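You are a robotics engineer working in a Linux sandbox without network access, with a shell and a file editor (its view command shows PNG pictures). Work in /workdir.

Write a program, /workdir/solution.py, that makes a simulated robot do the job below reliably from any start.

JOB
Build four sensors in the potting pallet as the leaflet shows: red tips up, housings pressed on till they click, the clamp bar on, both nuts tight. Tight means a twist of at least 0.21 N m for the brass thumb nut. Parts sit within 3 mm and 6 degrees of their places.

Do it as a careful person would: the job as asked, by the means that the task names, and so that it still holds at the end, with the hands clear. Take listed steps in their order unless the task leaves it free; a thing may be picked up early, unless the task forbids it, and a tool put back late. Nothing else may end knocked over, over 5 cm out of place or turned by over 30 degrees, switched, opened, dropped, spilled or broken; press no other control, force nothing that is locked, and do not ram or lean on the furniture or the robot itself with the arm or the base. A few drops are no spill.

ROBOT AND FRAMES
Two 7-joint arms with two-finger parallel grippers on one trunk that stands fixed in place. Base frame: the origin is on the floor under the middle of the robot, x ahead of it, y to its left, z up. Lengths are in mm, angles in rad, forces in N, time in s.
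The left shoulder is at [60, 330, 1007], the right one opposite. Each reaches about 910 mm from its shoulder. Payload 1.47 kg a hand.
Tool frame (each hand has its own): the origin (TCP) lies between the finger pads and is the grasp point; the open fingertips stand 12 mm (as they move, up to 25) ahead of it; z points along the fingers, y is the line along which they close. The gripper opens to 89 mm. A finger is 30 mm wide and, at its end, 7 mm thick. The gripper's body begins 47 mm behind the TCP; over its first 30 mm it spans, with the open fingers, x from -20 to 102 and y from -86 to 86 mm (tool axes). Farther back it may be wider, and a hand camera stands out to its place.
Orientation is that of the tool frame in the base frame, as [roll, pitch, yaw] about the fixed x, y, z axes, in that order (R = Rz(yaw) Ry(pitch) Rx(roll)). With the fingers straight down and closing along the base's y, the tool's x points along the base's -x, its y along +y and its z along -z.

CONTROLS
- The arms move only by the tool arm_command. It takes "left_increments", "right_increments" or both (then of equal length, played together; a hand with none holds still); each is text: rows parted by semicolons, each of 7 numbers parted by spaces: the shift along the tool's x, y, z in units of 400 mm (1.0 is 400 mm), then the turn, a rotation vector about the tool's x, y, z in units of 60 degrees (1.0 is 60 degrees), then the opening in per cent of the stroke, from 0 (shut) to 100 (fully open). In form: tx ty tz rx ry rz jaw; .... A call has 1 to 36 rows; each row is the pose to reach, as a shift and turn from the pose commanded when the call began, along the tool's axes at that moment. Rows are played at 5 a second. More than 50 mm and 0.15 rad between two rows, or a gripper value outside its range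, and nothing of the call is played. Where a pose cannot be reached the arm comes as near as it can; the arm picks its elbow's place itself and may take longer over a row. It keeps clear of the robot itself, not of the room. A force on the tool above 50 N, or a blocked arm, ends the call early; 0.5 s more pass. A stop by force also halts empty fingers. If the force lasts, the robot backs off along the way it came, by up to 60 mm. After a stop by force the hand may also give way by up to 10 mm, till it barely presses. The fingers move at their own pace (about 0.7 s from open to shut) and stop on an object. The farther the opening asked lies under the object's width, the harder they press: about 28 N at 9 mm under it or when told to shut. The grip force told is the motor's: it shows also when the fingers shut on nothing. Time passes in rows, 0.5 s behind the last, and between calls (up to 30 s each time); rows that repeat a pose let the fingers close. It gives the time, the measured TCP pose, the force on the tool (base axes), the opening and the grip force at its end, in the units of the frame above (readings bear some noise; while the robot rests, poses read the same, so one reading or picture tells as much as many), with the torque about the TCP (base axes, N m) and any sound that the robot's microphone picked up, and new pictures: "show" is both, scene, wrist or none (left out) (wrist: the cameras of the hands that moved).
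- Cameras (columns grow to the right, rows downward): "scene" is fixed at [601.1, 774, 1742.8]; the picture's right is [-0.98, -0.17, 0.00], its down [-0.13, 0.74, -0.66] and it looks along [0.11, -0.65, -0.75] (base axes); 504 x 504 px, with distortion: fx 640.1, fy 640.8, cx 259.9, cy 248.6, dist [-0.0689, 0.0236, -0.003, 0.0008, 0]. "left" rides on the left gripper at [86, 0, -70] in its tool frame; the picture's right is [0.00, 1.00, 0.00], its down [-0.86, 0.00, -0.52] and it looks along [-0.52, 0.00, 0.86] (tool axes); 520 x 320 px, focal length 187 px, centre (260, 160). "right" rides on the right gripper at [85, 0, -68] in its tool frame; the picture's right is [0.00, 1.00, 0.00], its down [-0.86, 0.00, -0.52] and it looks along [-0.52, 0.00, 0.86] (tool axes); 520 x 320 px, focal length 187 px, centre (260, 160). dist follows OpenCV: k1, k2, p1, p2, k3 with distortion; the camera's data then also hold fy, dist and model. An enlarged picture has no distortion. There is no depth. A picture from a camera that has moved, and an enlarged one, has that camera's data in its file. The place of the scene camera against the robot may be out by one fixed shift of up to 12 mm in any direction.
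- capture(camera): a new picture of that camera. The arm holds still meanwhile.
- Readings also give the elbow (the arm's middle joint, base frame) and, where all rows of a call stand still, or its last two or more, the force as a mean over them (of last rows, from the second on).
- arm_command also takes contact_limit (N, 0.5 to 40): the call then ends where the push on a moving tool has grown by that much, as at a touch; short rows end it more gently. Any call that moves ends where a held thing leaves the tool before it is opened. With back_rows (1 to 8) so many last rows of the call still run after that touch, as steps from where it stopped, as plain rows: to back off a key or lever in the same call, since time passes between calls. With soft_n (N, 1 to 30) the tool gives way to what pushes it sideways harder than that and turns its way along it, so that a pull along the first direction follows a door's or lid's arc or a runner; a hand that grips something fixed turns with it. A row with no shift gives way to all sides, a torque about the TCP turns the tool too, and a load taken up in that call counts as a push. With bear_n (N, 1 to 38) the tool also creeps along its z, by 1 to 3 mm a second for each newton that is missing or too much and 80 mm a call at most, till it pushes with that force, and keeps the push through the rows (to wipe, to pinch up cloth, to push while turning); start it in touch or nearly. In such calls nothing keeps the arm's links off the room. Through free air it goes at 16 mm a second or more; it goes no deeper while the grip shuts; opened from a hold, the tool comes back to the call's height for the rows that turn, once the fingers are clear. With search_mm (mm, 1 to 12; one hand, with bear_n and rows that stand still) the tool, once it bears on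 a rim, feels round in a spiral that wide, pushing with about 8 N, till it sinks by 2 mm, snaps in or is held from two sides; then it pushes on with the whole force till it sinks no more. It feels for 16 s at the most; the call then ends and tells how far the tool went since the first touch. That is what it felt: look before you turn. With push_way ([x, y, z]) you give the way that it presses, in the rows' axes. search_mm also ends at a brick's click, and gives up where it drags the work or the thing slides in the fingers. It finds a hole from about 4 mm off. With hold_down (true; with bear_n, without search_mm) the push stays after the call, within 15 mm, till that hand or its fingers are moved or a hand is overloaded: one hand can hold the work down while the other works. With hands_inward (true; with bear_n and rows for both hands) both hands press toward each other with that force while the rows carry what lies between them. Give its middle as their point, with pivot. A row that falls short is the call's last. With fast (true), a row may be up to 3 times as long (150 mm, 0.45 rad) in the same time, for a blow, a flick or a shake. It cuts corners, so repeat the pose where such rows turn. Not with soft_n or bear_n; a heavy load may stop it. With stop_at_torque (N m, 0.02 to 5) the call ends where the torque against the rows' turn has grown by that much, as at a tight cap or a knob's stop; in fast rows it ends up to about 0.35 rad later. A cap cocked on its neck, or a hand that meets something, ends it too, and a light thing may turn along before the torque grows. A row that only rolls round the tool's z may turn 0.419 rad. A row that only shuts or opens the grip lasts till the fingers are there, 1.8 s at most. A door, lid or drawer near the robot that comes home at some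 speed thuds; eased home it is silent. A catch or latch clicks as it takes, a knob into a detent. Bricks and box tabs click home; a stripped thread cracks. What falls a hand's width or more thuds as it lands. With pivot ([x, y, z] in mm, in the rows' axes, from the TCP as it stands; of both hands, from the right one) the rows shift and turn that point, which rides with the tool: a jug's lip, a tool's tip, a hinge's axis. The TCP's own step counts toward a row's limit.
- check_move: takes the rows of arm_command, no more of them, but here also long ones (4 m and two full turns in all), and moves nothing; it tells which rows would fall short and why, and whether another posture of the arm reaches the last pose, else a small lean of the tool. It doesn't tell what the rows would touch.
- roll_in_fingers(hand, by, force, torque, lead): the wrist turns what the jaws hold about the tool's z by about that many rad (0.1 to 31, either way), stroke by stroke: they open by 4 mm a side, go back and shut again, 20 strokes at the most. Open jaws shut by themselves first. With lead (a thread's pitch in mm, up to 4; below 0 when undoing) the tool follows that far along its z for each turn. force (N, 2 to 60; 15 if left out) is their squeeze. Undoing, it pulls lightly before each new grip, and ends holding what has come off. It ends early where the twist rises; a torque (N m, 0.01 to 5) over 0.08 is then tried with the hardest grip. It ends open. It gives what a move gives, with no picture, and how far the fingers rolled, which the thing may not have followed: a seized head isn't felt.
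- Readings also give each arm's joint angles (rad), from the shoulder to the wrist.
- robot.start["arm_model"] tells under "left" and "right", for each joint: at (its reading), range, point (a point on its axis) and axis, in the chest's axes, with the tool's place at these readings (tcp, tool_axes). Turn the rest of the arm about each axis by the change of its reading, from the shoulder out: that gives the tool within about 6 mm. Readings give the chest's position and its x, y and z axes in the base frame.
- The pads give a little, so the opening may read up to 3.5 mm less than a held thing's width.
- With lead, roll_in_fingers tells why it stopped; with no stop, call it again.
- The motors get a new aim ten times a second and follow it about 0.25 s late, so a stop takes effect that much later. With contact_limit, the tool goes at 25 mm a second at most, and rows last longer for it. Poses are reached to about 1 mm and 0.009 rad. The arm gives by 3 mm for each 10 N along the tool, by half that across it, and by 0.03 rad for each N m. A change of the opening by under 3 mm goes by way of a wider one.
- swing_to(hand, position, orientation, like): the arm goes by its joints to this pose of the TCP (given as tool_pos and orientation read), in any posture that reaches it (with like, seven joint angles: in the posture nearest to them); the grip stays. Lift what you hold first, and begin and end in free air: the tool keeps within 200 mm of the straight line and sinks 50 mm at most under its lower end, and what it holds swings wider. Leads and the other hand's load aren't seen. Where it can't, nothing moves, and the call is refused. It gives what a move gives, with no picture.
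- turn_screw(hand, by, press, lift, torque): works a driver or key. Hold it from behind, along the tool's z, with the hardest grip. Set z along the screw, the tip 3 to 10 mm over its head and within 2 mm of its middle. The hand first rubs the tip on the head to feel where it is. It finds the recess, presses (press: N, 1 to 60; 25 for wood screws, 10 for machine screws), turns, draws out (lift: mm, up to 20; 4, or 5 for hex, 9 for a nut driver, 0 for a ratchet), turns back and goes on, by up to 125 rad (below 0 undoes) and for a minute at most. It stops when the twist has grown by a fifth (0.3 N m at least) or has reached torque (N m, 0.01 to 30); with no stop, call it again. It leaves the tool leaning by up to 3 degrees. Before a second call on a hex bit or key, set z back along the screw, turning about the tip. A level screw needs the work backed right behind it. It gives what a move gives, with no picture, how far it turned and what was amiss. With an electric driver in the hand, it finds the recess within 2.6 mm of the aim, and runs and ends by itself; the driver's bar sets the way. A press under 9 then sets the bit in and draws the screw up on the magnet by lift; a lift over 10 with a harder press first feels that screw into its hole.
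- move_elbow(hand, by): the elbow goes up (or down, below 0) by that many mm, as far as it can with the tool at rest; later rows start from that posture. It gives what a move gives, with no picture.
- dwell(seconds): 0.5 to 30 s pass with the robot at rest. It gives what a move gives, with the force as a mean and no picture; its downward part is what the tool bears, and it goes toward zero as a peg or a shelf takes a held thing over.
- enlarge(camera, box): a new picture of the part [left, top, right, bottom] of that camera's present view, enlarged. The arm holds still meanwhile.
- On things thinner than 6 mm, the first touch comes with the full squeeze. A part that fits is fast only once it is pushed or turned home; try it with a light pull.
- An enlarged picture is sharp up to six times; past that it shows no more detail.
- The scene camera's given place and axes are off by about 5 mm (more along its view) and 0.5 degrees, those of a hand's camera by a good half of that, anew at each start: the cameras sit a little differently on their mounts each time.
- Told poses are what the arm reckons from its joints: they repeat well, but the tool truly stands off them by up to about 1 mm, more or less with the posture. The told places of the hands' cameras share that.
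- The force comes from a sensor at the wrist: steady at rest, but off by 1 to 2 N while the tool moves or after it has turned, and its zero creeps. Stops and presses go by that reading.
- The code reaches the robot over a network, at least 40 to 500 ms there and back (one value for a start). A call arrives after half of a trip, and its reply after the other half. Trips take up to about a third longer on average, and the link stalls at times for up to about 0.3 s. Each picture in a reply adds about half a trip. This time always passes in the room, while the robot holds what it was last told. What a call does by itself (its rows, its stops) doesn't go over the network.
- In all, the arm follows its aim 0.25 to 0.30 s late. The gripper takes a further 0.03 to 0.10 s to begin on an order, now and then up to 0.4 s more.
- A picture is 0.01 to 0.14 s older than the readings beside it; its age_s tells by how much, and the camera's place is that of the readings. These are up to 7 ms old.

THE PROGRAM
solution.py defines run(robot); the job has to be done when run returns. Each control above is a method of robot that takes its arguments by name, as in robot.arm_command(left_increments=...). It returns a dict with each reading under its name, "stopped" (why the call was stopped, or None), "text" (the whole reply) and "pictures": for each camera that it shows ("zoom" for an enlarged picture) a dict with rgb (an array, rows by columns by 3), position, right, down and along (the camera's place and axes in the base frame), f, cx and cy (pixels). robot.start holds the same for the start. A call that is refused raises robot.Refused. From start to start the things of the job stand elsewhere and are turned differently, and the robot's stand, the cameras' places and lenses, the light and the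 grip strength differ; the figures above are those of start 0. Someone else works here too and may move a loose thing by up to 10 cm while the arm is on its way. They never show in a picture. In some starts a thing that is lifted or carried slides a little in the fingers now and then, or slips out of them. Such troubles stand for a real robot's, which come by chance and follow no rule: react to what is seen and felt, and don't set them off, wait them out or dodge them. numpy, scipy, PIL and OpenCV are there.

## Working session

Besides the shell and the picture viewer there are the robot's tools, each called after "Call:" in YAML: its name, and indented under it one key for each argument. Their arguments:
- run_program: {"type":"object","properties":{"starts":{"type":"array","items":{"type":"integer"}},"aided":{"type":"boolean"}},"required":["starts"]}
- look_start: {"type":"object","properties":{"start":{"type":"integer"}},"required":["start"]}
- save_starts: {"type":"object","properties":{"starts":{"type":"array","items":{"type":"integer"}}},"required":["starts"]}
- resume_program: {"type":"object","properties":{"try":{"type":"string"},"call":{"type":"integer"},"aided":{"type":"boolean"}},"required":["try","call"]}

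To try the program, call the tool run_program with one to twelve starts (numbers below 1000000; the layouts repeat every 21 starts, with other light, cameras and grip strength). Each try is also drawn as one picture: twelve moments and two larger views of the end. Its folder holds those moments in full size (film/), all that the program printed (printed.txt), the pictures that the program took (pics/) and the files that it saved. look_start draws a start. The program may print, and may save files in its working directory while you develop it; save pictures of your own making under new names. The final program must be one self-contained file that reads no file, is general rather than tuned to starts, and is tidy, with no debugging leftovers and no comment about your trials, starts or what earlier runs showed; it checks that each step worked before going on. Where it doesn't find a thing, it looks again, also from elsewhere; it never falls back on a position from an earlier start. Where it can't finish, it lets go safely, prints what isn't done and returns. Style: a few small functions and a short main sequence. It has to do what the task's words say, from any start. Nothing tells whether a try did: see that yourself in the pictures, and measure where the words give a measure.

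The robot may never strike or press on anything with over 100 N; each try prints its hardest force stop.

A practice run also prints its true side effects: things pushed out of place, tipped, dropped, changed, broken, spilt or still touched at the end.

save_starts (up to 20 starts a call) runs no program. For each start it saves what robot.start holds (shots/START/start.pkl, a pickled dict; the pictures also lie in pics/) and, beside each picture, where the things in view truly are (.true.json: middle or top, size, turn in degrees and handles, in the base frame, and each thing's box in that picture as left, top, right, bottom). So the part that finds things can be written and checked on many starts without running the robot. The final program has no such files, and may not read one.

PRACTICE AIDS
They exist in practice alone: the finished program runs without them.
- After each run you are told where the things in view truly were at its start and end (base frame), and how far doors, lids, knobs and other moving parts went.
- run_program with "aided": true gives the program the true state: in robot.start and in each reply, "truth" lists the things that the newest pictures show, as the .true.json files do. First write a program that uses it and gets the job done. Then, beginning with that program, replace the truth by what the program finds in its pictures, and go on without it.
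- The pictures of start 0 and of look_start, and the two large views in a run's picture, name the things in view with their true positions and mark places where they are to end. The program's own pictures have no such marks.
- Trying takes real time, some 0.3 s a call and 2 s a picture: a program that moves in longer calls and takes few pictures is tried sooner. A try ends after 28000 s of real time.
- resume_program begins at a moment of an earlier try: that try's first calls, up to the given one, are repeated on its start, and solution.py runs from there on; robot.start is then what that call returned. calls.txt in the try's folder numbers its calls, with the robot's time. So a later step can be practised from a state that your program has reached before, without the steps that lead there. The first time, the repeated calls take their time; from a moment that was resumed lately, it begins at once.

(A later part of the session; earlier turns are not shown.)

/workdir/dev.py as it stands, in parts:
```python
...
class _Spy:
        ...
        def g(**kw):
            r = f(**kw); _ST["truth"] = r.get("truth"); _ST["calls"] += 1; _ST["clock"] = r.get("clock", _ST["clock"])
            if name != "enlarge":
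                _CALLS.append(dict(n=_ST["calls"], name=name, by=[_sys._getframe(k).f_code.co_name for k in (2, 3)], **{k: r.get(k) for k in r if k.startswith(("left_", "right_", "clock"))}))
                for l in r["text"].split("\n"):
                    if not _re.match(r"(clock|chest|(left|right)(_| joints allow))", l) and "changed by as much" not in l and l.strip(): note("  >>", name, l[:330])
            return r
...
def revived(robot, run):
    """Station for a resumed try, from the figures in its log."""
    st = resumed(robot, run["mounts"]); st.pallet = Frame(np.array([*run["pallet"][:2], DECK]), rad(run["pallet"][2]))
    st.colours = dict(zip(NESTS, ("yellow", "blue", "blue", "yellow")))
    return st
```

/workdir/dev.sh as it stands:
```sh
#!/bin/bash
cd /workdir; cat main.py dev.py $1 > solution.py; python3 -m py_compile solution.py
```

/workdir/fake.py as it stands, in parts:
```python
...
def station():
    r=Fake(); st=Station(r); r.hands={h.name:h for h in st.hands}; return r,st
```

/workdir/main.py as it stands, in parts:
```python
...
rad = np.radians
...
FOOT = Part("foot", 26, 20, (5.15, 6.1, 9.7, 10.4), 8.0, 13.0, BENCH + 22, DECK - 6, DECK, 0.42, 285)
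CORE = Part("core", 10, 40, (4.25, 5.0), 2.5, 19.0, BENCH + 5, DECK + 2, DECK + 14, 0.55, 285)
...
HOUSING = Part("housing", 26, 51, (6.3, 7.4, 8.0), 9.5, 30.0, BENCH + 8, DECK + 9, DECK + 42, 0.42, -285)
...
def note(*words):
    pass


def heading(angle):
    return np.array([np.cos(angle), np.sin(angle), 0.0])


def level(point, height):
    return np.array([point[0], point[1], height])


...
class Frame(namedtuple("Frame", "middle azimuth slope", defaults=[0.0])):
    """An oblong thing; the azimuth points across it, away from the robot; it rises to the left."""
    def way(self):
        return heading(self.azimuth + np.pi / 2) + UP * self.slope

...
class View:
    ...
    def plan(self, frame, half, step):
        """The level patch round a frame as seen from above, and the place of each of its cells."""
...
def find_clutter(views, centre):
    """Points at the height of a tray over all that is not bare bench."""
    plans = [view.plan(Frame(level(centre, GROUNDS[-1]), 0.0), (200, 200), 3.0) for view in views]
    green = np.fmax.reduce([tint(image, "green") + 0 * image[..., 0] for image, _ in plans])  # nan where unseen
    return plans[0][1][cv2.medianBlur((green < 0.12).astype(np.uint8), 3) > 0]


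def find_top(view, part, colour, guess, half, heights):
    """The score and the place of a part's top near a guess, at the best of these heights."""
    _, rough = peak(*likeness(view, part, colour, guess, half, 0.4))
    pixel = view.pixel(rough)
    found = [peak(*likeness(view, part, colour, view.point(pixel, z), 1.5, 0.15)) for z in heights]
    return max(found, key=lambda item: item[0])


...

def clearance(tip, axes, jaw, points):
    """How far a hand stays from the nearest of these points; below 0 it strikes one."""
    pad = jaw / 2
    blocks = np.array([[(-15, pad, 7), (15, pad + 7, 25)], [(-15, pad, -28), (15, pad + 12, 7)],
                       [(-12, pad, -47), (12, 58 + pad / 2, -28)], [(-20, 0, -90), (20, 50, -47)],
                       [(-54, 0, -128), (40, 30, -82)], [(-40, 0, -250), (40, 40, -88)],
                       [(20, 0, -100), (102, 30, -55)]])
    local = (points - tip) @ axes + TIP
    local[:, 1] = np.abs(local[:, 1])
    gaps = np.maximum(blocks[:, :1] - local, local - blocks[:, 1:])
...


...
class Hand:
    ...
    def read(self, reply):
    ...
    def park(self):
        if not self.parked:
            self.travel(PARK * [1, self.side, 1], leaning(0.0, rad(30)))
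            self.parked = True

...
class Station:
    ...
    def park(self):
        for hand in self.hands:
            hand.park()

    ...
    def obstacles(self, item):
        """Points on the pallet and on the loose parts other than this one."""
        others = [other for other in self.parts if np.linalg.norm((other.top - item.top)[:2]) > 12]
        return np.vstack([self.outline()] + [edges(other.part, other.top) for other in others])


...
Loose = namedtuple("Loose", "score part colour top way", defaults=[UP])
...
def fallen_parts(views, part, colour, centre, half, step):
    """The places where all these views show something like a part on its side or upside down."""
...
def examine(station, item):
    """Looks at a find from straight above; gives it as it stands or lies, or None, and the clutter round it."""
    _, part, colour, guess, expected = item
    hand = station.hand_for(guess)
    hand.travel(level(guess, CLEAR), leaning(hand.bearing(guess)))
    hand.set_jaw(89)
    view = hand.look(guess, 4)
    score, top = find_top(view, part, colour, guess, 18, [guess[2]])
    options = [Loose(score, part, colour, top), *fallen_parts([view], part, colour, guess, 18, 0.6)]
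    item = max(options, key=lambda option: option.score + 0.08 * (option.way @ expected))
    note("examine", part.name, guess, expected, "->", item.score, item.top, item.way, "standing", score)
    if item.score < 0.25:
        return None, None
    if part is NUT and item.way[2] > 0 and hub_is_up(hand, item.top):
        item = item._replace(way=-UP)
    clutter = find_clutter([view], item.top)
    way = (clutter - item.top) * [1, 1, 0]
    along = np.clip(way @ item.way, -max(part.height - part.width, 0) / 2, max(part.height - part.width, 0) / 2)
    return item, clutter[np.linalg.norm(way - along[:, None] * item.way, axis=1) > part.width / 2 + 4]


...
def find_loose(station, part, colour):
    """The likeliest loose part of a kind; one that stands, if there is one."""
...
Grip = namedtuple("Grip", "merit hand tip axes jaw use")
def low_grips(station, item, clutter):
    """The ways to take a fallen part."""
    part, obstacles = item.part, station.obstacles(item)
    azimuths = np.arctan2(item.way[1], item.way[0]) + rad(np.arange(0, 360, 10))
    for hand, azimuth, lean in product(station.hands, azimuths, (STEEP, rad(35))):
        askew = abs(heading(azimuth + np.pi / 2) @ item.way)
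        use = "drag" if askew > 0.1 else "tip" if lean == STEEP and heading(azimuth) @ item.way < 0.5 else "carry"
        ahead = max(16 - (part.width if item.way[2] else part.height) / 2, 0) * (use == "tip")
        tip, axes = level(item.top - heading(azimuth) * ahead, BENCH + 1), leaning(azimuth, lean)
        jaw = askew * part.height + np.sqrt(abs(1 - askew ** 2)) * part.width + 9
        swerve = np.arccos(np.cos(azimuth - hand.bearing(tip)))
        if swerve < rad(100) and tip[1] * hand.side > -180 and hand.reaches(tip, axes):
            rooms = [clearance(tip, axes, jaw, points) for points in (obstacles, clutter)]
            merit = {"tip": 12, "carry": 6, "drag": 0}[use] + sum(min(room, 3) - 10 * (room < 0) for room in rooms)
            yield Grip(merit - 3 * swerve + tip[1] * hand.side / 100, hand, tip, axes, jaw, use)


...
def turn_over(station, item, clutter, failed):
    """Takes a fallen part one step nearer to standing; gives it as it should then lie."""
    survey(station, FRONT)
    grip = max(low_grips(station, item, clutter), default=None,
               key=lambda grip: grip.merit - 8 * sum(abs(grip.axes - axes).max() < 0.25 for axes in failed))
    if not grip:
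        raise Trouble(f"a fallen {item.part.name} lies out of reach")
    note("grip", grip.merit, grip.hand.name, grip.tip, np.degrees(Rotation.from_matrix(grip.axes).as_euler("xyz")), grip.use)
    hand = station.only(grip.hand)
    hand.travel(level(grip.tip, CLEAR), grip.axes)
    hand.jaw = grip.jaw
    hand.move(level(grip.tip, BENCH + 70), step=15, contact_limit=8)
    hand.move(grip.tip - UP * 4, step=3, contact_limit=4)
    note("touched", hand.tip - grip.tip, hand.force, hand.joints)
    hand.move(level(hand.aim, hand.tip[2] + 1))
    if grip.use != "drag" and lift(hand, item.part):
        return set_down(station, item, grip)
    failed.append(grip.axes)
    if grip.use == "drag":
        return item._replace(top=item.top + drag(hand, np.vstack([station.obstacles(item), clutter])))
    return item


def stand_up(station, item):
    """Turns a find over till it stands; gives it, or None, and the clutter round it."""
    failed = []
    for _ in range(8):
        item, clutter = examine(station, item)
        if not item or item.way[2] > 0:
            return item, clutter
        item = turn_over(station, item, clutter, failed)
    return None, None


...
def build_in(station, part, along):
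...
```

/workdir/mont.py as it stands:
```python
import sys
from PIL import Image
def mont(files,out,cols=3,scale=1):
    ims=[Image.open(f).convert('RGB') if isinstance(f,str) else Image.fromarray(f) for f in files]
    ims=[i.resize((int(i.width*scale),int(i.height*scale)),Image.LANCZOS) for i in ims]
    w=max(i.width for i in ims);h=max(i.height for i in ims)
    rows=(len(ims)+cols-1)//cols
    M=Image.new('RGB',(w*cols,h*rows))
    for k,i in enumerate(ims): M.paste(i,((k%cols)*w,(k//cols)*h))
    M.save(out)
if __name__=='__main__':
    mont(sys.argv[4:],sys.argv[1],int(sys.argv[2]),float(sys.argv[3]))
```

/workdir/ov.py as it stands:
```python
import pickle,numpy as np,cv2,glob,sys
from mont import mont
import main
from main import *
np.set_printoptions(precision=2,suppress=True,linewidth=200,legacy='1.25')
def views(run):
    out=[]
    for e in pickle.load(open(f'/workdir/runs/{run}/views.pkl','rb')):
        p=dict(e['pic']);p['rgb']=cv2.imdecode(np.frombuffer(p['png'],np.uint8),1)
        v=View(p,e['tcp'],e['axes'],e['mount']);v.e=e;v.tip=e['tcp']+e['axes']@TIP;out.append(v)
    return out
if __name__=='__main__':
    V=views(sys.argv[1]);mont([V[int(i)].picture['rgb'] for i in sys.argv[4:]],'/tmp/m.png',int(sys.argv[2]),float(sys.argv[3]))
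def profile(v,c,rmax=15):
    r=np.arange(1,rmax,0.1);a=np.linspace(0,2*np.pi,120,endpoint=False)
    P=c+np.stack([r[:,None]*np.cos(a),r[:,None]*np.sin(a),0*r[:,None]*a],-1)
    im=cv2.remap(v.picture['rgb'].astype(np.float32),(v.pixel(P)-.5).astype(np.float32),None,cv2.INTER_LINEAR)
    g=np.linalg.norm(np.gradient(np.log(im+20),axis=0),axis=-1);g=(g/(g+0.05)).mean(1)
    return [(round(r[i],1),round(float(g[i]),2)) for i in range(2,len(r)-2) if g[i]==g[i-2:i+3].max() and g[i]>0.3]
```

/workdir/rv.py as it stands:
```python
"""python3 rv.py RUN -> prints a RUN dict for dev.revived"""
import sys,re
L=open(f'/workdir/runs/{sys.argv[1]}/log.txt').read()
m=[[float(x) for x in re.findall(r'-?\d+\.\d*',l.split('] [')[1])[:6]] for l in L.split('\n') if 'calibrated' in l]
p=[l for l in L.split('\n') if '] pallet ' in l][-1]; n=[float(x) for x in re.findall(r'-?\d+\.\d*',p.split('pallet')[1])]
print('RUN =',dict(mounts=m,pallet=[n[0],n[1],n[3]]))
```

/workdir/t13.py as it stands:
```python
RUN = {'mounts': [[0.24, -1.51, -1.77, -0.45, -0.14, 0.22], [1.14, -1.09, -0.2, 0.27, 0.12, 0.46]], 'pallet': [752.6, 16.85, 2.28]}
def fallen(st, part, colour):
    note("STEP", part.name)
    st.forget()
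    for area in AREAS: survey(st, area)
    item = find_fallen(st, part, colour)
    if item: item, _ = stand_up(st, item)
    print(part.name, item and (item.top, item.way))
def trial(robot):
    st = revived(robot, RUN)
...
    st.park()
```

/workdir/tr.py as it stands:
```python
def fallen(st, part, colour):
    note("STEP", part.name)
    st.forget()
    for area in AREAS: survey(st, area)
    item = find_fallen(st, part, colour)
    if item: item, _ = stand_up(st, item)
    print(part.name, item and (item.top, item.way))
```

Call:
resume_program:
  try: "024_start4"
  call: 229

```text
start 4: the program ran to its end; ended at 658 s after 112 calls; force stops 0; side effects: pot foot2 on the floor; picture: runs/030_start4/film.png
truly, at the start (base frame, mm): potting pallet middle [754.0, 6.0, 784.0], turned -85.0 degrees; sensor foot middle [674.0, 350.0, 772.0], turned -91.0 degrees; red-tipped core middle [616.0, 351.0, 765.0], turned -91.0 degrees; yellow coil middle [706.0, -286.0, 759.0], turned -87.0 degrees; sensor foot middle [673.0, 306.0, 772.0], turned -91.0 degrees; red-tipped core middle [615.0, 307.0, 765.0], turned -91.0 degrees; blue coil middle [704.0, -242.0, 759.0], turned -87.0 degrees; sensor foot middle [672.0, 262.0, 772.0], turned -91.0 degrees; red-tipped core middle [614.0, 263.0, 765.0], turned -91.0 degrees; blue coil middle [711.0, -374.0, 759.0], turned -87.0 degrees; sensor foot middle [671.0, 218.0, 772.0], turned -91.0 degrees; red-tipped core middle [613.0, 219.0, 765.0], turned -91.0 degrees; yellow coil middle [709.0, -330.0, 759.0], turned -87.0 degrees; clamp bar middle [850.0, 0.0, 756.0], turned -90.0 degrees; yellow sensor housing middle [769.0, -371.0, 773.0], turned -87.0 degrees; blue sensor housing middle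 [767.0, -327.0, 773.0], turned -87.0 degrees
truly, at the end (base frame, mm): potting pallet middle [754.0, 6.0, 784.0], turned -85.0 degrees; sensor foot middle [668.0, 350.0, 772.0], turned -97.0 degrees; red-tipped core middle [616.0, 351.0, 765.0], turned -91.0 degrees; yellow coil middle [699.0, -286.0, 759.0], turned -113.0 degrees; sensor foot middle [673.0, 306.0, 772.0], turned -91.0 degrees; red-tipped core middle [562.0, 44.0, 745.0], turned -108.0 degrees; blue coil middle [605.0, 47.0, 751.0], turned 47.0 degrees; red-tipped core middle [614.0, 263.0, 765.0], turned -91.0 degrees; blue coil middle [711.0, -374.0, 759.0], turned -87.0 degrees; sensor foot middle [671.0, 218.0, 772.0], turned -91.0 degrees; red-tipped core middle [613.0, 219.0, 765.0], turned -91.0 degrees; yellow coil middle [709.0, -330.0, 759.0], turned -87.0 degrees; clamp bar middle [850.0, 0.0, 756.0], turned -90.0 degrees; yellow sensor housing middle [769.0, -371.0, 773.0], turned -87.0 degrees; blue sensor housing middle [767.0, -327.0, 773.0], turned -87.0 degrees; blue sensor housing middle [764.0, -283.0, 773.0], turned -87.0 degrees
coil (array([605.17,  46.9 , 762.  ]), array([0., 0., 1.]))
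```

```bash
cd /workdir && cut -c1-170 runs/030_start4/log.txt | grep -v survey | head -30; (python3 rv.py 024_start1; cat tr.py; cat <<'E'
def trial(robot):
    st = revived(robot, RUN)
    fallen(st, FOOT, "grey"); fallen(st, HOUSING, "yellow"); fallen(st, CORE, "red")
    st.park()
E
) > t13.py; ./dev.sh t13.py
```

```text
[0 t0 v-1] STEP coil
[18 t447 v5] fallen? 0.16 [696.07 -45.78 762.  ] [0.5  0.87 0.  ]
[21 t463 v6] examine coil [696.07 -45.78 762.  ] [0. 0. 0.] -> 0.31 [704.79 -49.36 762.  ] [0.59 0.81 0.  ] standing 0.06
[24 t466 v7] examine coil [704.79 -49.36 762.  ] [0.59 0.81 0.  ] -> 0.30 [705.31 -50.01 762.  ] [0.59 0.81 0.  ] standing 0.06
[24 t466 v7] grip -20.62 right [705.31 -50.01 741.  ] [180. -55.  54.] carry
[28 t479 v7] touched [-0.01  0.15 19.85] [-0.4  0.3  0.9] [-0.48  1.19  0.84  1.77 -0.9  -0.15 -0.29]
[30 t481 v7] gripped 0.00 [705.17 -49.65 761.85] [-0.1  0.2  0.2] 22.60
[36 t490 v8] examine coil [705.31 -50.01 762.  ] [0.59 0.81 0.  ] -> 0.32 [705.11 -49.87 762.  ] [0.59 0.81 0.  ] standing 0.06
[36 t490 v8] grip -21.73 right [705.11 -49.87 741.  ] [180. -55.   4.] drag
[40 t503 v8] touched [ 0.09 -0.16 -0.5 ] [-0.6  0.   0.3] [ 0.93  1.   -0.41  1.83  0.6  -0.48  0.12]
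[43 t508 v8] dragged [-33.81   9.06   0.  ] 28.50
[49 t516 v9] examine coil [671.3  -40.81 762.  ] [0.59 0.81 0.  ] -> 0.33 [671.94 -40.53 762.  ] [0.59 0.81 0.  ] standing 0.06
[49 t516 v9] grip 6.34 right [671.94 -40.53 741.  ] [180. -55.  24.] drag
[53 t529 v9] touched [ 0.15  0.28 -0.45] [0.2 0.  0.8] [ 0.47  0.86 -0.01  2.02  0.04 -0.7   0.  ]
[56 t533 v9] dragged [-30.31  17.5    0.  ] 18.30
[62 t541 v10] examine coil [641.63 -23.03 762.  ] [0.59 0.81 0.  ] -> 0.31 [638.15 -27.53 762.  ] [0.91 0.41 0.  ] standing 0.05
[62 t541 v10] grip 5.94 right [638.15 -27.53 741.  ] [180. -35.  34.] drag
[66 t554 v10] touched [-0.39  0.47 -0.3 ] [0.2 0.  0.6] [ 0.32  0.69  0.15  2.   -0.09 -0.14 -0.09]
[69 t559 v10] dragged [ 9.06 33.81  0.  ] 18.90
[76 t569 v11] examine coil [647.21   6.28 762.  ] [0.91 0.41 0.  ] -> 0.29 [646.51   1.05 762.  ] [0.81 0.59 0.  ] standing 0.06
[76 t569 v11] grip 5.76 left [646.51   1.05 741.  ] [180. -55. -34.] drag
[80 t583 v11] touched [-0.09  0.06 -1.02] [0.  0.1 0.4] [ 0.09  0.93  0.5   2.04  0.1  -0.7  -0.51]
[83 t588 v11] dragged [ -9.06 -33.81   0.  ] 22.50
[90 t598 v12] examine coil [637.45 -32.76 762.  ] [0.81 0.59 0.  ] -> 0.31 [634.68 -29.77 762.  ] [0.5  0.87 0.  ] standing 0.05
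[90 t598 v12] grip 10.61 left [637.18 -25.44 741.  ] [-180.  -55. -120.] tip
[95 t617 v12] touched [ 0.81  0.74 -0.55] [-0.4  0.2  0.9] [-0.14  1.57  1.2   0.79 -0.31  1.35 -1.74]
[97 t619 v12] gripped 18.90 [638.06 -24.94 741.35] [ 0.1  0.  -0.2] 28.50
[99 t623 v12] spot 64.72 [605.  55. 741.] -1.55
[104 t643 v12] set down [-0.02 -0.26 17.58] [-0.3 -0.1  0.4] 18.30 [ 0.73  1.19 -0.12  0.8  -0.35  1.56 -0.81]
[111 t654 v13] examine coil [605.18  46.5  762.  ] [-0. -0.  1.] -> 0.52 [605.17  46.9  762.  ] [0. 0. 1.] standing 0.52
```

Call:
resume_program:
  try: "024_start1"
  call: 235

```text
start 1: the program ran to its end; ended at 917 s after 194 calls; force stops 0; side effects: pot nut0 on the floor; picture: runs/031_start1/film.png
truly, at the start (base frame, mm): potting pallet middle [753.0, 17.0, 784.0], turned -88.0 degrees; sensor foot middle [782.0, 325.0, 772.0], turned -126.0 degrees; red-tipped core middle [735.0, 359.0, 765.0], turned -126.0 degrees; yellow coil middle [630.0, -221.0, 759.0], turned -121.0 degrees; sensor foot middle [756.0, 290.0, 772.0], turned -126.0 degrees; red-tipped core middle [709.0, 324.0, 765.0], turned -126.0 degrees; blue coil middle [652.0, -183.0, 759.0], turned -121.0 degrees; sensor foot middle [731.0, 254.0, 772.0], turned -126.0 degrees; red-tipped core middle [684.0, 288.0, 765.0], turned -126.0 degrees; blue coil middle [584.0, -296.0, 759.0], turned -121.0 degrees; sensor foot middle [705.0, 218.0, 772.0], turned -126.0 degrees; red-tipped core middle [658.0, 252.0, 765.0], turned -126.0 degrees; yellow coil middle [607.0, -258.0, 759.0], turned -121.0 degrees; clamp bar middle [872.0, -49.0, 756.0], turned -93.0 degrees; yellow sensor housing middle [634.0, -326.0, 773.0], turned -121.0 degrees; blue sensor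 housing middle [657.0, -288.0, 773.0], turned -121.0 degrees
truly, at the end (base frame, mm): potting pallet middle [753.0, 17.0, 784.0], turned -88.0 degrees; sensor foot middle [574.0, -2.0, 750.0], turned 144.0 degrees; red-tipped core middle [735.0, 359.0, 765.0], turned -126.0 degrees; yellow coil middle [630.0, -221.0, 759.0], turned -121.0 degrees; sensor foot middle [750.0, 286.0, 772.0], turned -133.0 degrees; red-tipped core middle [636.0, 127.0, 760.0], turned 39.0 degrees; blue coil middle [620.0, -67.0, 749.0], turned 1.0 degrees; sensor foot middle [731.0, 254.0, 772.0], turned -126.0 degrees; red-tipped core middle [684.0, 288.0, 765.0], turned -126.0 degrees; blue coil middle [584.0, -296.0, 759.0], turned -121.0 degrees; sensor foot middle [705.0, 218.0, 772.0], turned -126.0 degrees; red-tipped core middle [658.0, 252.0, 765.0], turned -126.0 degrees; yellow coil middle [600.0, -261.0, 759.0], turned -113.0 degrees; clamp bar middle [872.0, -49.0, 756.0], turned -93.0 degrees; yellow sensor housing middle [576.0, 117.0, 765.0], turned 14.0 degrees; blue sensor housing middle [657.0, -288.0, 773.0], turned -121.0 degrees
foot (array([573.53,  -2.06, 760.  ]), array([0., 0., 1.]))
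housing (array([576.45, 117.26, 791.  ]), array([0., 0., 1.]))
core (array([635.47, 126.86, 780.  ]), array([0., 0., 1.]))
```

```bash
cd /workdir && cut -c1-170 runs/031_start1/log.txt | grep -v "survey\|spot" | head -70
```

```text
[0 t0 v-1] STEP foot
[18 t460 v5] fallen? 0.54 [609.59 104.7  760.  ] [-0. -0. -1.]
[22 t481 v6] examine foot [609.59 104.7  760.  ] [0. 0. 0.] -> 0.62 [610.35 105.97 760.  ] [-0. -0. -1.] standing 0.08
[25 t485 v7] examine foot [610.35 105.97 760.  ] [-0. -0. -1.] -> 0.64 [610.55 105.88 760.  ] [-0. -0. -1.] standing 0.09
[25 t485 v7] grip 16.05 left [610.03 108.83 741.  ] [180. -55. -80.] tip
[29 t500 v7] touched [ 0.46 -0.52 -1.07] [0.  0.1 0.7] [-0.14  1.14  0.14  1.32 -2.03 -0.96  0.86]
[31 t502 v7] gripped 27.70 [610.39 108.41 741.23] [-0.2  0.   0.6] 27.30
[38 t526 v7] set down [ 0.49  0.16 17.42] [0.3 0.1 0.9] 27.70 [ 0.94  1.17 -0.37  0.89 -0.14  1.5  -0.89]
[45 t538 v8] examine foot [574.39   1.02 760.  ] [ 0.07  1.   -0.  ] -> 0.34 [572.1   -6.75 760.  ] [-0.1   0.99  0.  ] standing 0.15
[45 t538 v8] grip 15.32 left [571.47  -0.78 741.  ] [-180.  -55.  -84.] tip
[49 t553 v8] touched [ 0.16  0.34 -1.01] [0.7 0.2 0.3] [-0.75  1.46  1.15  1.98 -0.82  0.28 -0.94]
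[51 t555 v8] gripped 26.10 [571.56  -0.34 740.99] [ 0.6 -0.1 -0.1] 27.50
[58 t578 v8] set down [-0.19 -0.24 16.22] [0.1 0.2 0.5] 26.10 [ 0.91  1.16 -0.3   0.88 -0.19  1.51 -0.87]
[66 t591 v9] examine foot [574.19  -1.97 760.  ] [ 0. -0.  1.] -> 0.67 [573.53  -2.06 760.  ] [0. 0. 1.] standing 0.67
[66 t591 v9] STEP housing
[83 t628 v15] fallen? 0.33 [ 784.44 -181.88  791.  ] [0.5  0.87 0.  ]
[86 t647 v16] examine housing [ 784.44 -181.88  791.  ] [0. 0. 0.] -> 0.47 [ 790.   -173.36  791.  ] [0.41 0.91 0.  ] standing 0.06
[89 t650 v17] examine housing [ 790.   -173.36  791.  ] [0.41 0.91 0.  ] -> 0.46 [ 790.1  -173.68  791.  ] [0.41 0.91 0.  ] standing 0.07
[89 t650 v17] grip 10.91 right [ 790.1  -173.68  741.  ] [180. -35.  66.] carry
[93 t665 v17] touched [ 0.15 -0.13 -0.8 ] [0.  0.2 0.6] [-0.27  1.15  0.6   1.18  0.05  0.66 -1.24]
[95 t667 v17] gripped 26.10 [ 789.95 -173.71  741.  ] [ 0.   0.  -0.1] 28.30
[102 t689 v17] set down [ 0.3  -0.35 -0.01] [0.2 0.3 0.4] 26.10 [-0.24  0.98  0.76  1.63 -0.03  0.55 -1.36]
[109 t700 v18] examine housing [635. -10. 791.] [-0.02  1.   -0.  ] -> 0.44 [635.46 -10.2  791.  ] [0. 1. 0.] standing 0.07
[109 t700 v18] grip 14.79 left [635.46 -10.2  741.  ] [-180.  -55.  -90.] tip
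[114 t718 v18] touched [ 0.53 -0.18 -0.92] [ 0.2  0.3 -0.2] [-0.56  1.44  1.15  1.65 -0.39  0.5  -1.34]
[116 t721 v18] gripped 25.70 [635.54 -10.68 741.08] [ 0.   0.4 -0.4] 28.10
[123 t743 v18] set down [ 0.04 -0.65 23.92] [0.1 0.2 0.3] 25.70 [ 0.49  0.89  0.16  1.32 -0.57  1.42 -0.62]
[130 t755 v19] examine housing [576.42 118.08 791.  ] [-0.  0.  1.] -> 0.44 [576.45 117.26 791.  ] [0. 0. 1.] standing 0.44
[130 t755 v19] STEP core
[146 t790 v25] fallen? 0.35 [632.05 190.69 780.  ] [-0.77 -0.64  0.  ]
[150 t807 v26] examine core [632.05 190.69 780.  ] [0. 0. 0.] -> 0.48 [626.48 184.76 780.  ] [-0.67 -0.74  0.  ] standing 0.25
[153 t810 v27] examine core [626.48 184.76 780.  ] [-0.67 -0.74  0.  ] -> 0.47 [626.46 184.96 780.  ] [-0.67 -0.74  0.  ] standing 0.26
[153 t810 v27] grip 10.58 left [626.46 184.96 741.  ] [180. -35.  48.] carry
[157 t826 v27] touched [ 0.1  0.4 -0.5] [0.4 0.1 0. ] [ 0.74  0.64 -0.39  1.93 -0.73  0.55  1.9 ]
[159 t828 v27] gripped 10.10 [626.5 185.9 741.5] [0.3 0.4 0. ] 27.70
[166 t850 v27] set down [0.76 0.17 0.6 ] [-0.4 -0.3  0.4] 10.10 [-0.42  1.18  1.    1.58 -0.49  0.63 -1.08]
[173 t862 v28] examine core [650.  25. 780.] [-0.01  1.   -0.  ] -> 0.50 [649.2   26.74 780.  ] [0. 1. 0.] standing 0.25
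[173 t862 v28] grip 14.98 left [649.2   26.74 741.  ] [-180.  -55.  -90.] tip
[177 t877 v28] touched [ 0.15  0.64 -0.65] [0.2 0.1 1.2] [-0.67  1.58  1.28  1.6  -0.65  0.65 -1.23]
[179 t880 v28] gripped 10.10 [649.23  27.37 741.35] [0.3 0.2 0.2] 28.20
[186 t901 v28] set down [ 0.18  0.24 19.78] [-0.1  0.4  0.4] 10.10 [ 0.58  1.16 -0.07  0.83 -0.4   1.56 -0.79]
[193 t914 v29] examine core [635.61 126.05 780.  ] [-0.  0.  1.] -> 0.46 [635.47 126.86 780.  ] [0. 0. 1.] standing 0.46
```

```bash
cd /workdir && cat > f6.py <<'E'
from ov import *
ims=[]
for r,I in (('030_start4',[7]),('030_start4',[9]),('030_start4',[10]),('030_start4',[11]),('031_start1',[8]),('031_start1',[27])):
    V=views(r);vs=[V[i] for i in I];c=vs[0].e['point']
    C=find_clutter(vs,c);im,P=vs[0].plan(Frame(level(c,762),0.),(50,50),0.33);im=np.nan_to_num(im).astype(np.uint8).copy()
    for p in C:
        if abs(p-c)[:2].max()<49: cv2.circle(im,(int(round((p[1]-P[0,0,1])/.33)),int(round((p[0]-P[0,0,0])/.33))),1,(255,0,255))
    ims.append(im[::-1,::-1])
mont(ims,'/tmp/m.png',3,1)
E
python3 f6.py; sed -i 's|axis=1) > part.width / 2 + 4\]|axis=1) > part.width / 2 + 8]|' main.py; grep -n "MISSED" runs/023_start14/log.txt | head -1
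(python3 rv.py 023_start14; cat <<'E'
def trial(robot):
    st = revived(robot, RUN); st.built = [(FOOT, a) for a in (-66., -22., 22.)]
    build_in(st, FOOT, 66.)
    st.park()
E
) > t13.py; ./dev.sh t13.py
```

```text
9:[90 t146 v15] MISSED
```

View /tmp/m.png

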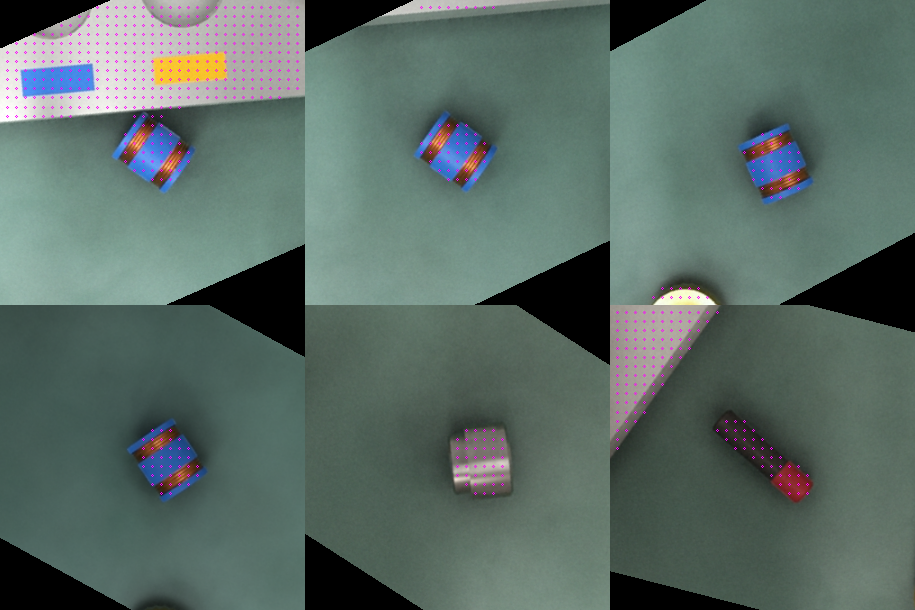

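Call:
resume_program:
  try: "023_start14"
  call: 165

```text
start 14: the program ran to its end; ended at 1047 s after 315 calls; force stops 0; side effects: none; picture: runs/032_start14/film.png
truly, at the start (base frame, mm): potting pallet middle [707.0, -6.0, 784.0], turned -96.0 degrees; sensor foot middle [649.0, 362.0, 772.0], turned -68.0 degrees; red-tipped core middle [595.0, 340.0, 765.0], turned -68.0 degrees; yellow coil middle [661.0, -267.0, 759.0], turned -90.0 degrees; sensor foot middle [665.0, 322.0, 772.0], turned -68.0 degrees; red-tipped core middle [612.0, 300.0, 765.0], turned -68.0 degrees; blue coil middle [661.0, -223.0, 759.0], turned -90.0 degrees; sensor foot middle [682.0, 281.0, 772.0], turned -68.0 degrees; red-tipped core middle [629.0, 259.0, 765.0], turned -68.0 degrees; blue coil middle [661.0, -355.0, 759.0], turned -90.0 degrees; sensor foot middle [699.0, 240.0, 772.0], turned -68.0 degrees; red-tipped core middle [645.0, 218.0, 765.0], turned -68.0 degrees; yellow coil middle [661.0, -311.0, 759.0], turned -90.0 degrees; clamp bar middle [824.0, -116.0, 756.0], turned -102.0 degrees; yellow sensor housing middle [719.0, -355.0, 773.0], turned -90.0 degrees; blue sensor housing middle [719.0, -311.0, 773.0], turned -90.0 degrees
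truly, at the end (base frame, mm): potting pallet middle [707.0, -6.0, 784.0], turned -96.0 degrees; sensor foot middle [706.0, -28.0, 764.0], turned -100.0 degrees; red-tipped core middle [595.0, 341.0, 765.0], turned -67.0 degrees; yellow coil middle [661.0, -267.0, 759.0], turned -90.0 degrees; sensor foot middle [710.0, 17.0, 764.0], turned -94.0 degrees; red-tipped core middle [611.0, 300.0, 765.0], turned -67.0 degrees; blue coil middle [661.0, -223.0, 759.0], turned -90.0 degrees; sensor foot middle [701.0, -72.0, 764.0], turned -102.0 degrees; red-tipped core middle [628.0, 260.0, 765.0], turned -67.0 degrees; blue coil middle [661.0, -355.0, 759.0], turned -90.0 degrees; sensor foot middle [714.0, 60.0, 764.0], turned 53.0 degrees; red-tipped core middle [645.0, 219.0, 765.0], turned -67.0 degrees; yellow coil middle [661.0, -311.0, 759.0], turned -90.0 degrees; clamp bar middle [824.0, -116.0, 756.0], turned -102.0 degrees; yellow sensor housing middle [719.0, -355.0, 773.0], turned -90.0 degrees; blue sensor housing middle [719.0, -311.0, 773.0], turned -90.0 degrees
```

```bash
cd /workdir && cut -c1-170 runs/032_start14/log.txt | grep -v "survey\|spot" | head -70
```

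```text
[1 t276 v-1]   >> arm_command stopped in row 1 (left hand): the held thing left the tool; the commanded pose is now the measured one
[19 t311 v5] fallen? 0.66 [700.72 195.   760.  ] [-0. -0. -1.]
[23 t336 v6] examine foot [700.72 195.   760.  ] [0. 0. 0.] -> 0.61 [701.39 195.38 760.  ] [-0. -0. -1.] standing 0.10
[26 t340 v7] examine foot [701.39 195.38 760.  ] [-0. -0. -1.] -> 0.63 [701.23 195.26 760.  ] [-0. -0. -1.] standing 0.10
[26 t340 v7] grip -0.48 left [699.73 192.66 741.  ] [180. -55.  60.] tip
[30 t355 v7] touched [ 0.07 -0.21 21.03] [-0.1 -0.1  0.4] [ 1.34  1.72 -1.47  1.46  0.81  0.97  1.24]
[32 t357 v7] gripped 0.00 [699.61 192.74 763.03] [ 0.   0.  -0.3] 23.10
[38 t368 v8] examine foot [701.23 195.26 760.  ] [-0. -0. -1.] -> 0.62 [701.41 195.08 760.  ] [-0. -0. -1.] standing 0.09
[38 t368 v8] grip -1.52 left [699.11 193.16 741.  ] [180. -55.  40.] tip
[42 t383 v8] touched [ 0.47 -0.37 20.95] [-0.1 -0.1  0.9] [ 1.47  1.64 -1.32  1.78  1.03  0.5   0.82]
[44 t386 v8] gripped 0.00 [699.6  192.66 763.25] [ 0.  -0.1 -0.1] 22.80
[50 t396 v9] examine foot [701.41 195.08 760.  ] [-0. -0. -1.] -> 0.63 [701.51 195.28 760.  ] [-0. -0. -1.] standing 0.09
[50 t396 v9] grip -2.82 left [702.03 198.23 741.  ] [-180.  -55. -100.] tip
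[54 t412 v9] touched [ 0.52 -0.04 20.93] [0.3 0.1 0.4] [-0.68  1.68  1.51  1.04 -0.67  1.35 -1.55]
[56 t415 v9] gripped 0.00 [702.62 198.19 763.13] [ 0.  -0.1 -0.2] 20.20
[62 t426 v10] examine foot [701.51 195.28 760.  ] [-0. -0. -1.] -> 0.61 [701.28 195.33 760.  ] [-0. -0. -1.] standing 0.10
[62 t426 v10] grip -3.14 left [701.28 195.33 741.  ] [180. -35. -10.] carry
[66 t438 v10] touched [ 0.34 -1.03 21.  ] [-0.1 -0.1 -0.1] [ 0.23  0.64 -0.06  1.99 -0.28 -0.1   0.29]
[68 t441 v10] gripped 0.00 [701.55 194.9  762.9 ] [-0.1  0.2 -0.3] 22.30
[74 t449 v11] examine foot [701.28 195.33 760.  ] [-0. -0. -1.] -> 0.63 [700.86 195.23 760.  ] [-0. -0. -1.] standing 0.09
[74 t449 v11] grip -4.28 left [700.86 195.23 741.  ] [180. -35.  10.] carry
[78 t462 v11] touched [ 0.42 -0.3  21.3 ] [-0.1  0.   0.2] [ 0.59  0.68 -0.43  1.94 -0.48  0.02  0.97]
[80 t465 v11] gripped 0.00 [701.29 194.57 763.1 ] [-0.2  0.1  0. ] 22.80
[86 t473 v12] examine foot [700.86 195.23 760.  ] [-0. -0. -1.] -> 0.63 [701.28 195.01 760.  ] [-0. -0. -1.] standing 0.09
[86 t473 v12] grip -4.54 left [701.28 195.01 741.  ] [180. -35. -30.] carry
[90 t486 v12] touched [ 0.74 -0.83 19.71] [ 0.5 -1.   0.2] [-0.25  0.7   0.44  1.97 -0.13 -0.04 -0.38]
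[92 t488 v12] gripped 0.00 [700.91 194.91 761.8 ] [ 0.  -0.1  0. ] 22.40
[98 t498 v13] examine foot [701.28 195.01 760.  ] [-0. -0. -1.] -> 0.65 [701.41 195.18 760.  ] [-0. -0. -1.] standing 0.10
[98 t498 v13] grip -4.46 left [701.41 195.18 741.  ] [180. -35. -70.] carry
[102 t514 v13] touched [0.4  0.42 1.69] [ 0.2 -0.8 -0.4] [-0.6   1.    0.83  1.68 -0.17  0.5  -1.2 ]
[104 t516 v13] gripped 26.00 [701.95 196.12 744.09] [-0.2 -0.3 -0.2] 27.90
[111 t540 v13] set down [0.24 0.12 3.1 ] [-0.2  0.3  0. ] 26.00 [-0.73  0.81  0.94  2.13 -0.06  0.36 -1.38]
[118 t551 v14] examine foot [575. 145. 760.] [-0.  0. -1.] -> 0.73 [575.37 144.77 760.  ] [-0. -0. -1.] standing 0.10
[118 t551 v14] grip 19.45 left [572.55 145.79 741.  ] [180. -55. -20.] tip
[122 t565 v14] touched [ 0.03  0.31 -0.82] [0.  0.1 0.7] [ 0.36  0.72 -0.02  2.49 -0.01 -1.03  0.01]
[124 t568 v14] gripped 26.00 [572.6  146.12 741.28] [-0.1  0.  -0.1] 27.40
[131 t588 v14] set down [ 0.29 -0.14 16.53] [ 0.1 -0.1  0.5] 26.00 [ 0.42  0.88  0.21  1.35 -0.61  1.41 -0.58]
[134 t593 v14] MISSED
[148 t631 v19] pick foot grey 0.13 [579.3  134.71 782.  ] [-4.55  8.31 -0.  ] 0.00
[149 t633 v19] MISSED
[168 t680 v26] examine foot [ 778.7  -201.14  760.  ] [0. 0. 1.] -> 0.15 [ 781.15 -197.22  760.  ] [0. 0. 1.] standing 0.15
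[168 t680 v26] MISSED
[185 t716 v32] fallen? 0.31 [575.11 135.85 760.  ] [-0. -0. -1.]
[189 t738 v33] examine foot [575.11 135.85 760.  ] [0. 0. 0.] -> 0.34 [580.93 136.83 760.  ] [-0.1   0.99  0.  ] standing 0.14
[192 t743 v34] examine foot [580.93 136.83 760.  ] [-0.1   0.99  0.  ] -> 0.33 [580.84 136.78 760.  ] [-0.1   0.99  0.  ] standing 0.14
[192 t743 v34] grip 16.07 left [580.21 142.75 741.  ] [-180.  -55.  -84.] tip
[196 t759 v34] touched [ 0.3   0.65 -0.87] [-0.1 -0.1  0.7] [-0.13  1.1   0.01  1.42 -1.98 -1.09  0.72]
[198 t761 v34] gripped 26.00 [580.56 143.19 740.93] [-0.3  0.  -0.4] 27.80
[205 t784 v34] set down [ 0.18  0.12 16.52] [-0.1  0.2  0.1] 26.00 [ 0.52  1.17  0.06  0.83 -0.51  1.58 -0.75]
[212 t796 v35] examine foot [636.84 118.14 760.  ] [0. 0. 1.] -> 0.61 [636.48 118.02 760.  ] [-0. -0. -1.] standing 0.43
[212 t796 v35] grip 15.68 right [634.98 115.42 741.  ] [180. -55.  60.] tip
[217 t814 v35] touched [ 0.16 -0.03 -1.92] [-0.9 -0.8  3. ] [ 0.04  1.11  0.57  1.71 -0.66 -0.34 -0.21]
[219 t816 v35] gripped 26.00 [635.11 115.74 740.05] [0.3 0.1 0. ] 28.40
[226 t838 v35] set down [-0.2   0.39 15.43] [-0.1  0.2  0.4] 26.00 [ 0.54  1.04  0.09  1.07 -0.53  1.49 -0.69]
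[233 t850 v36] examine foot [ 606.01 -106.06  760.  ] [-0.11 -0.99  0.  ] -> 0.28 [ 608.61 -106.05  760.  ] [-0.1  -0.99  0.  ] standing 0.12
[233 t850 v36] grip 15.86 right [ 607.99 -112.02  741.  ] [180. -55.  84.] tip
[237 t866 v36] touched [-0.    0.37 -1.61] [-0.7 -0.3  3.5] [-0.11  1.2   0.1   1.19 -2.08 -1.06  0.9 ]
[239 t869 v36] gripped 26.00 [ 608.03 -111.71  740.46] [0.1 0.1 0.1] 27.90
[246 t891 v36] set down [-0.18  0.05 15.32] [ 0.2 -0.1  0.1] 26.00 [ 0.55  1.04  0.08  1.06 -0.52  1.49 -0.69]
[253 t904 v37] examine foot [ 606.35 -103.08  760.  ] [ 0. -0.  1.] -> 0.57 [ 605.54 -103.66  760.  ] [-0. -0. -1.] standing 0.10
[253 t904 v37] grip 18.91 right [ 602.72 -104.69  741.  ] [180. -55.  20.] tip
[257 t918 v37] touched [ 0.12 -0.23 -1.47] [0.2 0.4 0.7] [ 0.42  0.75  0.    2.35  0.07 -0.92 -0.01]
[259 t920 v37] gripped 25.60 [ 602.54 -104.92  740.43] [0.  0.2 0. ] 27.80
[266 t941 v37] set down [-0.13  0.45 15.32] [ 0.2 -0.2  0.1] 25.60 [ 0.55  1.04  0.07  1.07 -0.51  1.49 -0.7 ]
[273 t953 v38] examine foot [ 606.01 -106.06  760.  ] [-0.11 -0.99 -0.  ] -> 0.34 [ 605.16 -106.39  760.  ] [-0.1  -0.99  0.  ] standing 0.12
[273 t953 v38] grip 15.87 right [ 604.54 -112.36  741.  ] [180. -55.  84.] tip
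[277 t969 v38] touched [-0.19  0.03 -1.49] [-0.1  0.   0.6] [-0.11  1.18  0.1   1.22 -2.08 -1.05  0.89]
[279 t972 v38] gripped 25.60 [ 604.35 -112.23  740.51] [-0.5 -0.1  0.1] 28.20
[286 t994 v38] set down [ 0.37  0.11 15.48] [-0.3 -0.1  0.3] 25.60 [ 0.54  1.04  0.1   1.07 -0.53  1.49 -0.68]
[293 t1007 v39] examine foot [ 606.35 -103.08  760.  ] [ 0. -0.  1.] -> 0.56 [ 606.02 -103.4   760.  ] [0. 0. 1.] standing 0.56
```

```bash
cd /workdir && cat > f7.py <<'E'
from ov import *
for r,i,true in (('024_start12',36,-90),('029_start12',6,-90),('029_start12',7,-90),('031_start1',8,90),('032_start14',33,96),('032_start14',34,96),('032_start14',36,84),('032_start14',38,-96)):
    v=views(r)[i];F=sorted(fallen_parts([v],FOOT,'grey',v.e['point'],18,0.6),key=lambda f:-f.score)
    t=heading(rad(true));g=max([f for f in F if f.way@t>.9]);b=max([f for f in F if f.way@t<-.9],key=lambda f:f.score);o=max([f for f in F if abs(f.way@t)<.7],key=lambda f:f.score)
    print(r,i,'right %.2f'%g.score,g.top[:2],'reverse %.2f'%b.score,b.top[:2],'other %.2f'%o.score,o.way)
E
sed -i 's/g=max(\[f for f in F if f.way@t>.9\])/g=max([f for f in F if f.way@t>.9],key=lambda f:f.score)/' f7.py; python3 f7.py; python3 ov.py 032_start14 3 0.7 7 33 35 36 37 38
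```

```text
024_start12 36 right 0.33 [597.65 108.64] reverse 0.28 [597.87 108.3 ] other 0.28 [-0. -0. -1.]
029_start12 6 right 0.33 [597.7  108.62] reverse 0.27 [597.84 108.3 ] other 0.27 [-0. -0. -1.]
029_start12 7 right 0.32 [597.82 108.77] reverse 0.28 [597.51 108.44] other 0.28 [-0. -0. -1.]
031_start1 8 right 0.34 [572.1   -6.75] reverse 0.28 [574.67  -6.52] other 0.27 [-0. -0. -1.]
032_start14 33 right 0.34 [580.93 136.83] reverse 0.27 [579.36 136.96] other 0.30 [-0. -0. -1.]
032_start14 34 right 0.33 [580.84 136.78] reverse 0.25 [579.85 136.97] other 0.28 [-0. -0. -1.]
032_start14 36 right 0.32 [ 606.26 -106.11] reverse 0.28 [ 608.61 -106.05] other 0.28 [-0. -0. -1.]
032_start14 38 right 0.34 [ 605.16 -106.39] reverse 0.26 [ 608.63 -107.04] other 0.25 [-0. -0. -1.]
```

View /tmp/m.png

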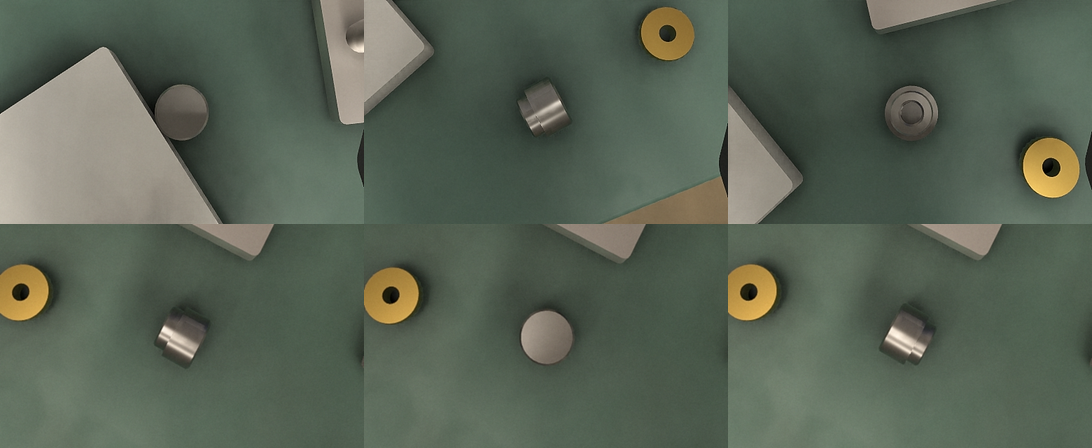

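```bash
cd /workdir && python3 - <<'E'
s=open('main.py').read()
def rep(a,b,n=1):
    global s
    assert s.count(a)==n,(s.count(a),a)
    s=s.replace(a,b)
rep('''def clearance(tip, axes, jaw, points):
    """How far a hand stays from the nearest of these points; below 0 it strikes one."""''','''def gaps_to(points, tip, axes, jaw):
    """How far a hand stays from each of these points; below 0 it strikes it."""''')
rep('''    return (np.linalg.norm(np.maximum(gaps, 0), axis=-1) + np.minimum(gaps.max(-1), 0)).min(initial=99)
''','''    return (np.linalg.norm(np.maximum(gaps, 0), axis=-1) + np.minimum(gaps.max(-1), 0)).min(0)


def clearance(tip, axes, jaw, points):
    return gaps_to(points, tip, axes, jaw).min(initial=99)
''')
rep('''    part, obstacles = item.part, station.obstacles(item)
    azimuths''','''    part, obstacles = item.part, np.vstack([station.obstacles(item), clutter])
    azimuths''')
rep('''            rooms = [clearance(tip, axes, jaw, points) for points in (obstacles, clutter)]
            merit = {"tip": 12, "carry": 6, "drag": 0}[use] + sum(min(room, 3) - 10 * (room < 0) for room in rooms)
            yield Grip(merit - 3 * swerve + tip[1] * hand.side / 100, hand, tip, axes, jaw, use)''','''            crowding = np.sqrt(np.maximum(2 - gaps_to(obstacles, tip, axes, jaw), 0).sum())
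            merit = {"tip": 12, "carry": 6, "drag": 0}[use] - 3 * crowding - 3 * swerve + tip[1] * hand.side / 100
            yield Grip(merit, hand, tip, axes, jaw, use)''')
rep('''    grip = max(low_grips(station, item, clutter), default=None,
               key=lambda grip: grip.merit - 8 * sum(abs(grip.axes - axes).max() < 0.25 for axes in failed))
''','''    here = [old.axes for old in failed if np.linalg.norm(old.tip[:2] - item.top[:2]) < 15]
    grip = max(low_grips(station, item, clutter), default=None,
               key=lambda grip: grip.merit - 10 * sum(abs(grip.axes - axes).max() < 0.25 for axes in here))
''')
rep("failed.append(grip.axes)","failed.append(grip)")
rep('''    failed = []
    for _ in range(8):''','''    failed = []
    for _ in range(12):''')
rep('''    score, top = find_top(view, part, colour, guess, 18, [guess[2]])
    options = [Loose(score, part, colour, top), *fallen_parts([view], part, colour, guess, 18, 0.6)]
    item = max(options, key=lambda option: option.score + 0.08 * (option.way @ expected))
    note("examine", part.name, guess, expected, "->", item.score, item.top, item.way, "standing", score)
    if item.score < 0.25:
        return None, None
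''','''    score, top = find_top(view, part, colour, guess, 18, [guess[2]])
    item = Loose(score, part, colour, top)
    if score < 0.33:
        options = [option._replace(score=option.score * (1 + 0.35 * option.way[2]) + 0.03 * (option.way @ expected))
                   for option in fallen_parts([view], part, colour, guess, 18, 0.6)]
        item = max([item, *options], key=lambda option: option.score)
    note("examine", part.name, guess, expected, "->", item.score, item.top, item.way, "standing", score)
    if item.score < 0.25:
        return None, None
''')
open('main.py','w').write(s)
E
(python3 rv.py 023_start14; cat <<'E'
def trial(robot):
    st = revived(robot, RUN); st.built = [(FOOT, a) for a in (-66., -22., 22.)]
    build_in(st, FOOT, 66.)
    try: find_loose(st, FOOT, "grey")
    except Trouble as t: print(t)
    st.park()
E
) > t13.py; ./dev.sh t13.py
```

```text
(no output)
```

Call:
resume_program:
  try: "023_start14"
  call: 165

```text
start 14: the program ran to its end; ended at 710 s after 176 calls; force stops 0; side effects: none; picture: runs/033_start14/film.png
truly, at the start (base frame, mm): potting pallet middle [707.0, -6.0, 784.0], turned -96.0 degrees; sensor foot middle [649.0, 362.0, 772.0], turned -68.0 degrees; red-tipped core middle [595.0, 340.0, 765.0], turned -68.0 degrees; yellow coil middle [661.0, -267.0, 759.0], turned -90.0 degrees; sensor foot middle [665.0, 322.0, 772.0], turned -68.0 degrees; red-tipped core middle [612.0, 300.0, 765.0], turned -68.0 degrees; blue coil middle [661.0, -223.0, 759.0], turned -90.0 degrees; sensor foot middle [682.0, 281.0, 772.0], turned -68.0 degrees; red-tipped core middle [629.0, 259.0, 765.0], turned -68.0 degrees; blue coil middle [661.0, -355.0, 759.0], turned -90.0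 degrees; sensor foot middle [699.0, 240.0, 772.0], turned -68.0 degrees; red-tipped core middle [645.0, 218.0, 765.0], turned -68.0 degrees; yellow coil middle [661.0, -311.0, 759.0], turned -90.0 degrees; clamp bar middle [824.0, -116.0, 756.0], turned -102.0 degrees; yellow sensor housing middle [719.0, -355.0, 773.0], turned -90.0 degrees; blue sensor housing middle [719.0, -311.0, 773.0], turned -90.0 degrees
truly, at the end (base frame, mm): potting pallet middle [707.0, -6.0, 784.0], turned -96.0 degrees; sensor foot middle [706.0, -28.0, 764.0], turned -100.0 degrees; red-tipped core middle [595.0, 341.0, 765.0], turned -68.0 degrees; yellow coil middle [661.0, -267.0, 759.0], turned -90.0 degrees; sensor foot middle [710.0, 17.0, 764.0], turned -94.0 degrees; red-tipped core middle [612.0, 300.0, 765.0], turned -68.0 degrees; blue coil middle [661.0, -223.0, 759.0], turned -90.0 degrees; sensor foot middle [701.0, -72.0, 764.0], turned -102.0 degrees; red-tipped core middle [628.0, 259.0, 765.0], turned -68.0 degrees; blue coil middle [661.0, -355.0, 759.0], turned -90.0 degrees; sensor foot middle [714.0, 60.0, 764.0], turned 58.0 degrees; red-tipped core middle [645.0, 219.0, 765.0], turned -68.0 degrees; yellow coil middle [661.0, -311.0, 759.0], turned -90.0 degrees; clamp bar middle [824.0, -116.0, 756.0], turned -102.0 degrees; yellow sensor housing middle [719.0, -355.0, 773.0], turned -90.0 degrees; blue sensor housing middle [719.0, -311.0, 773.0], turned -90.0 degrees
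```

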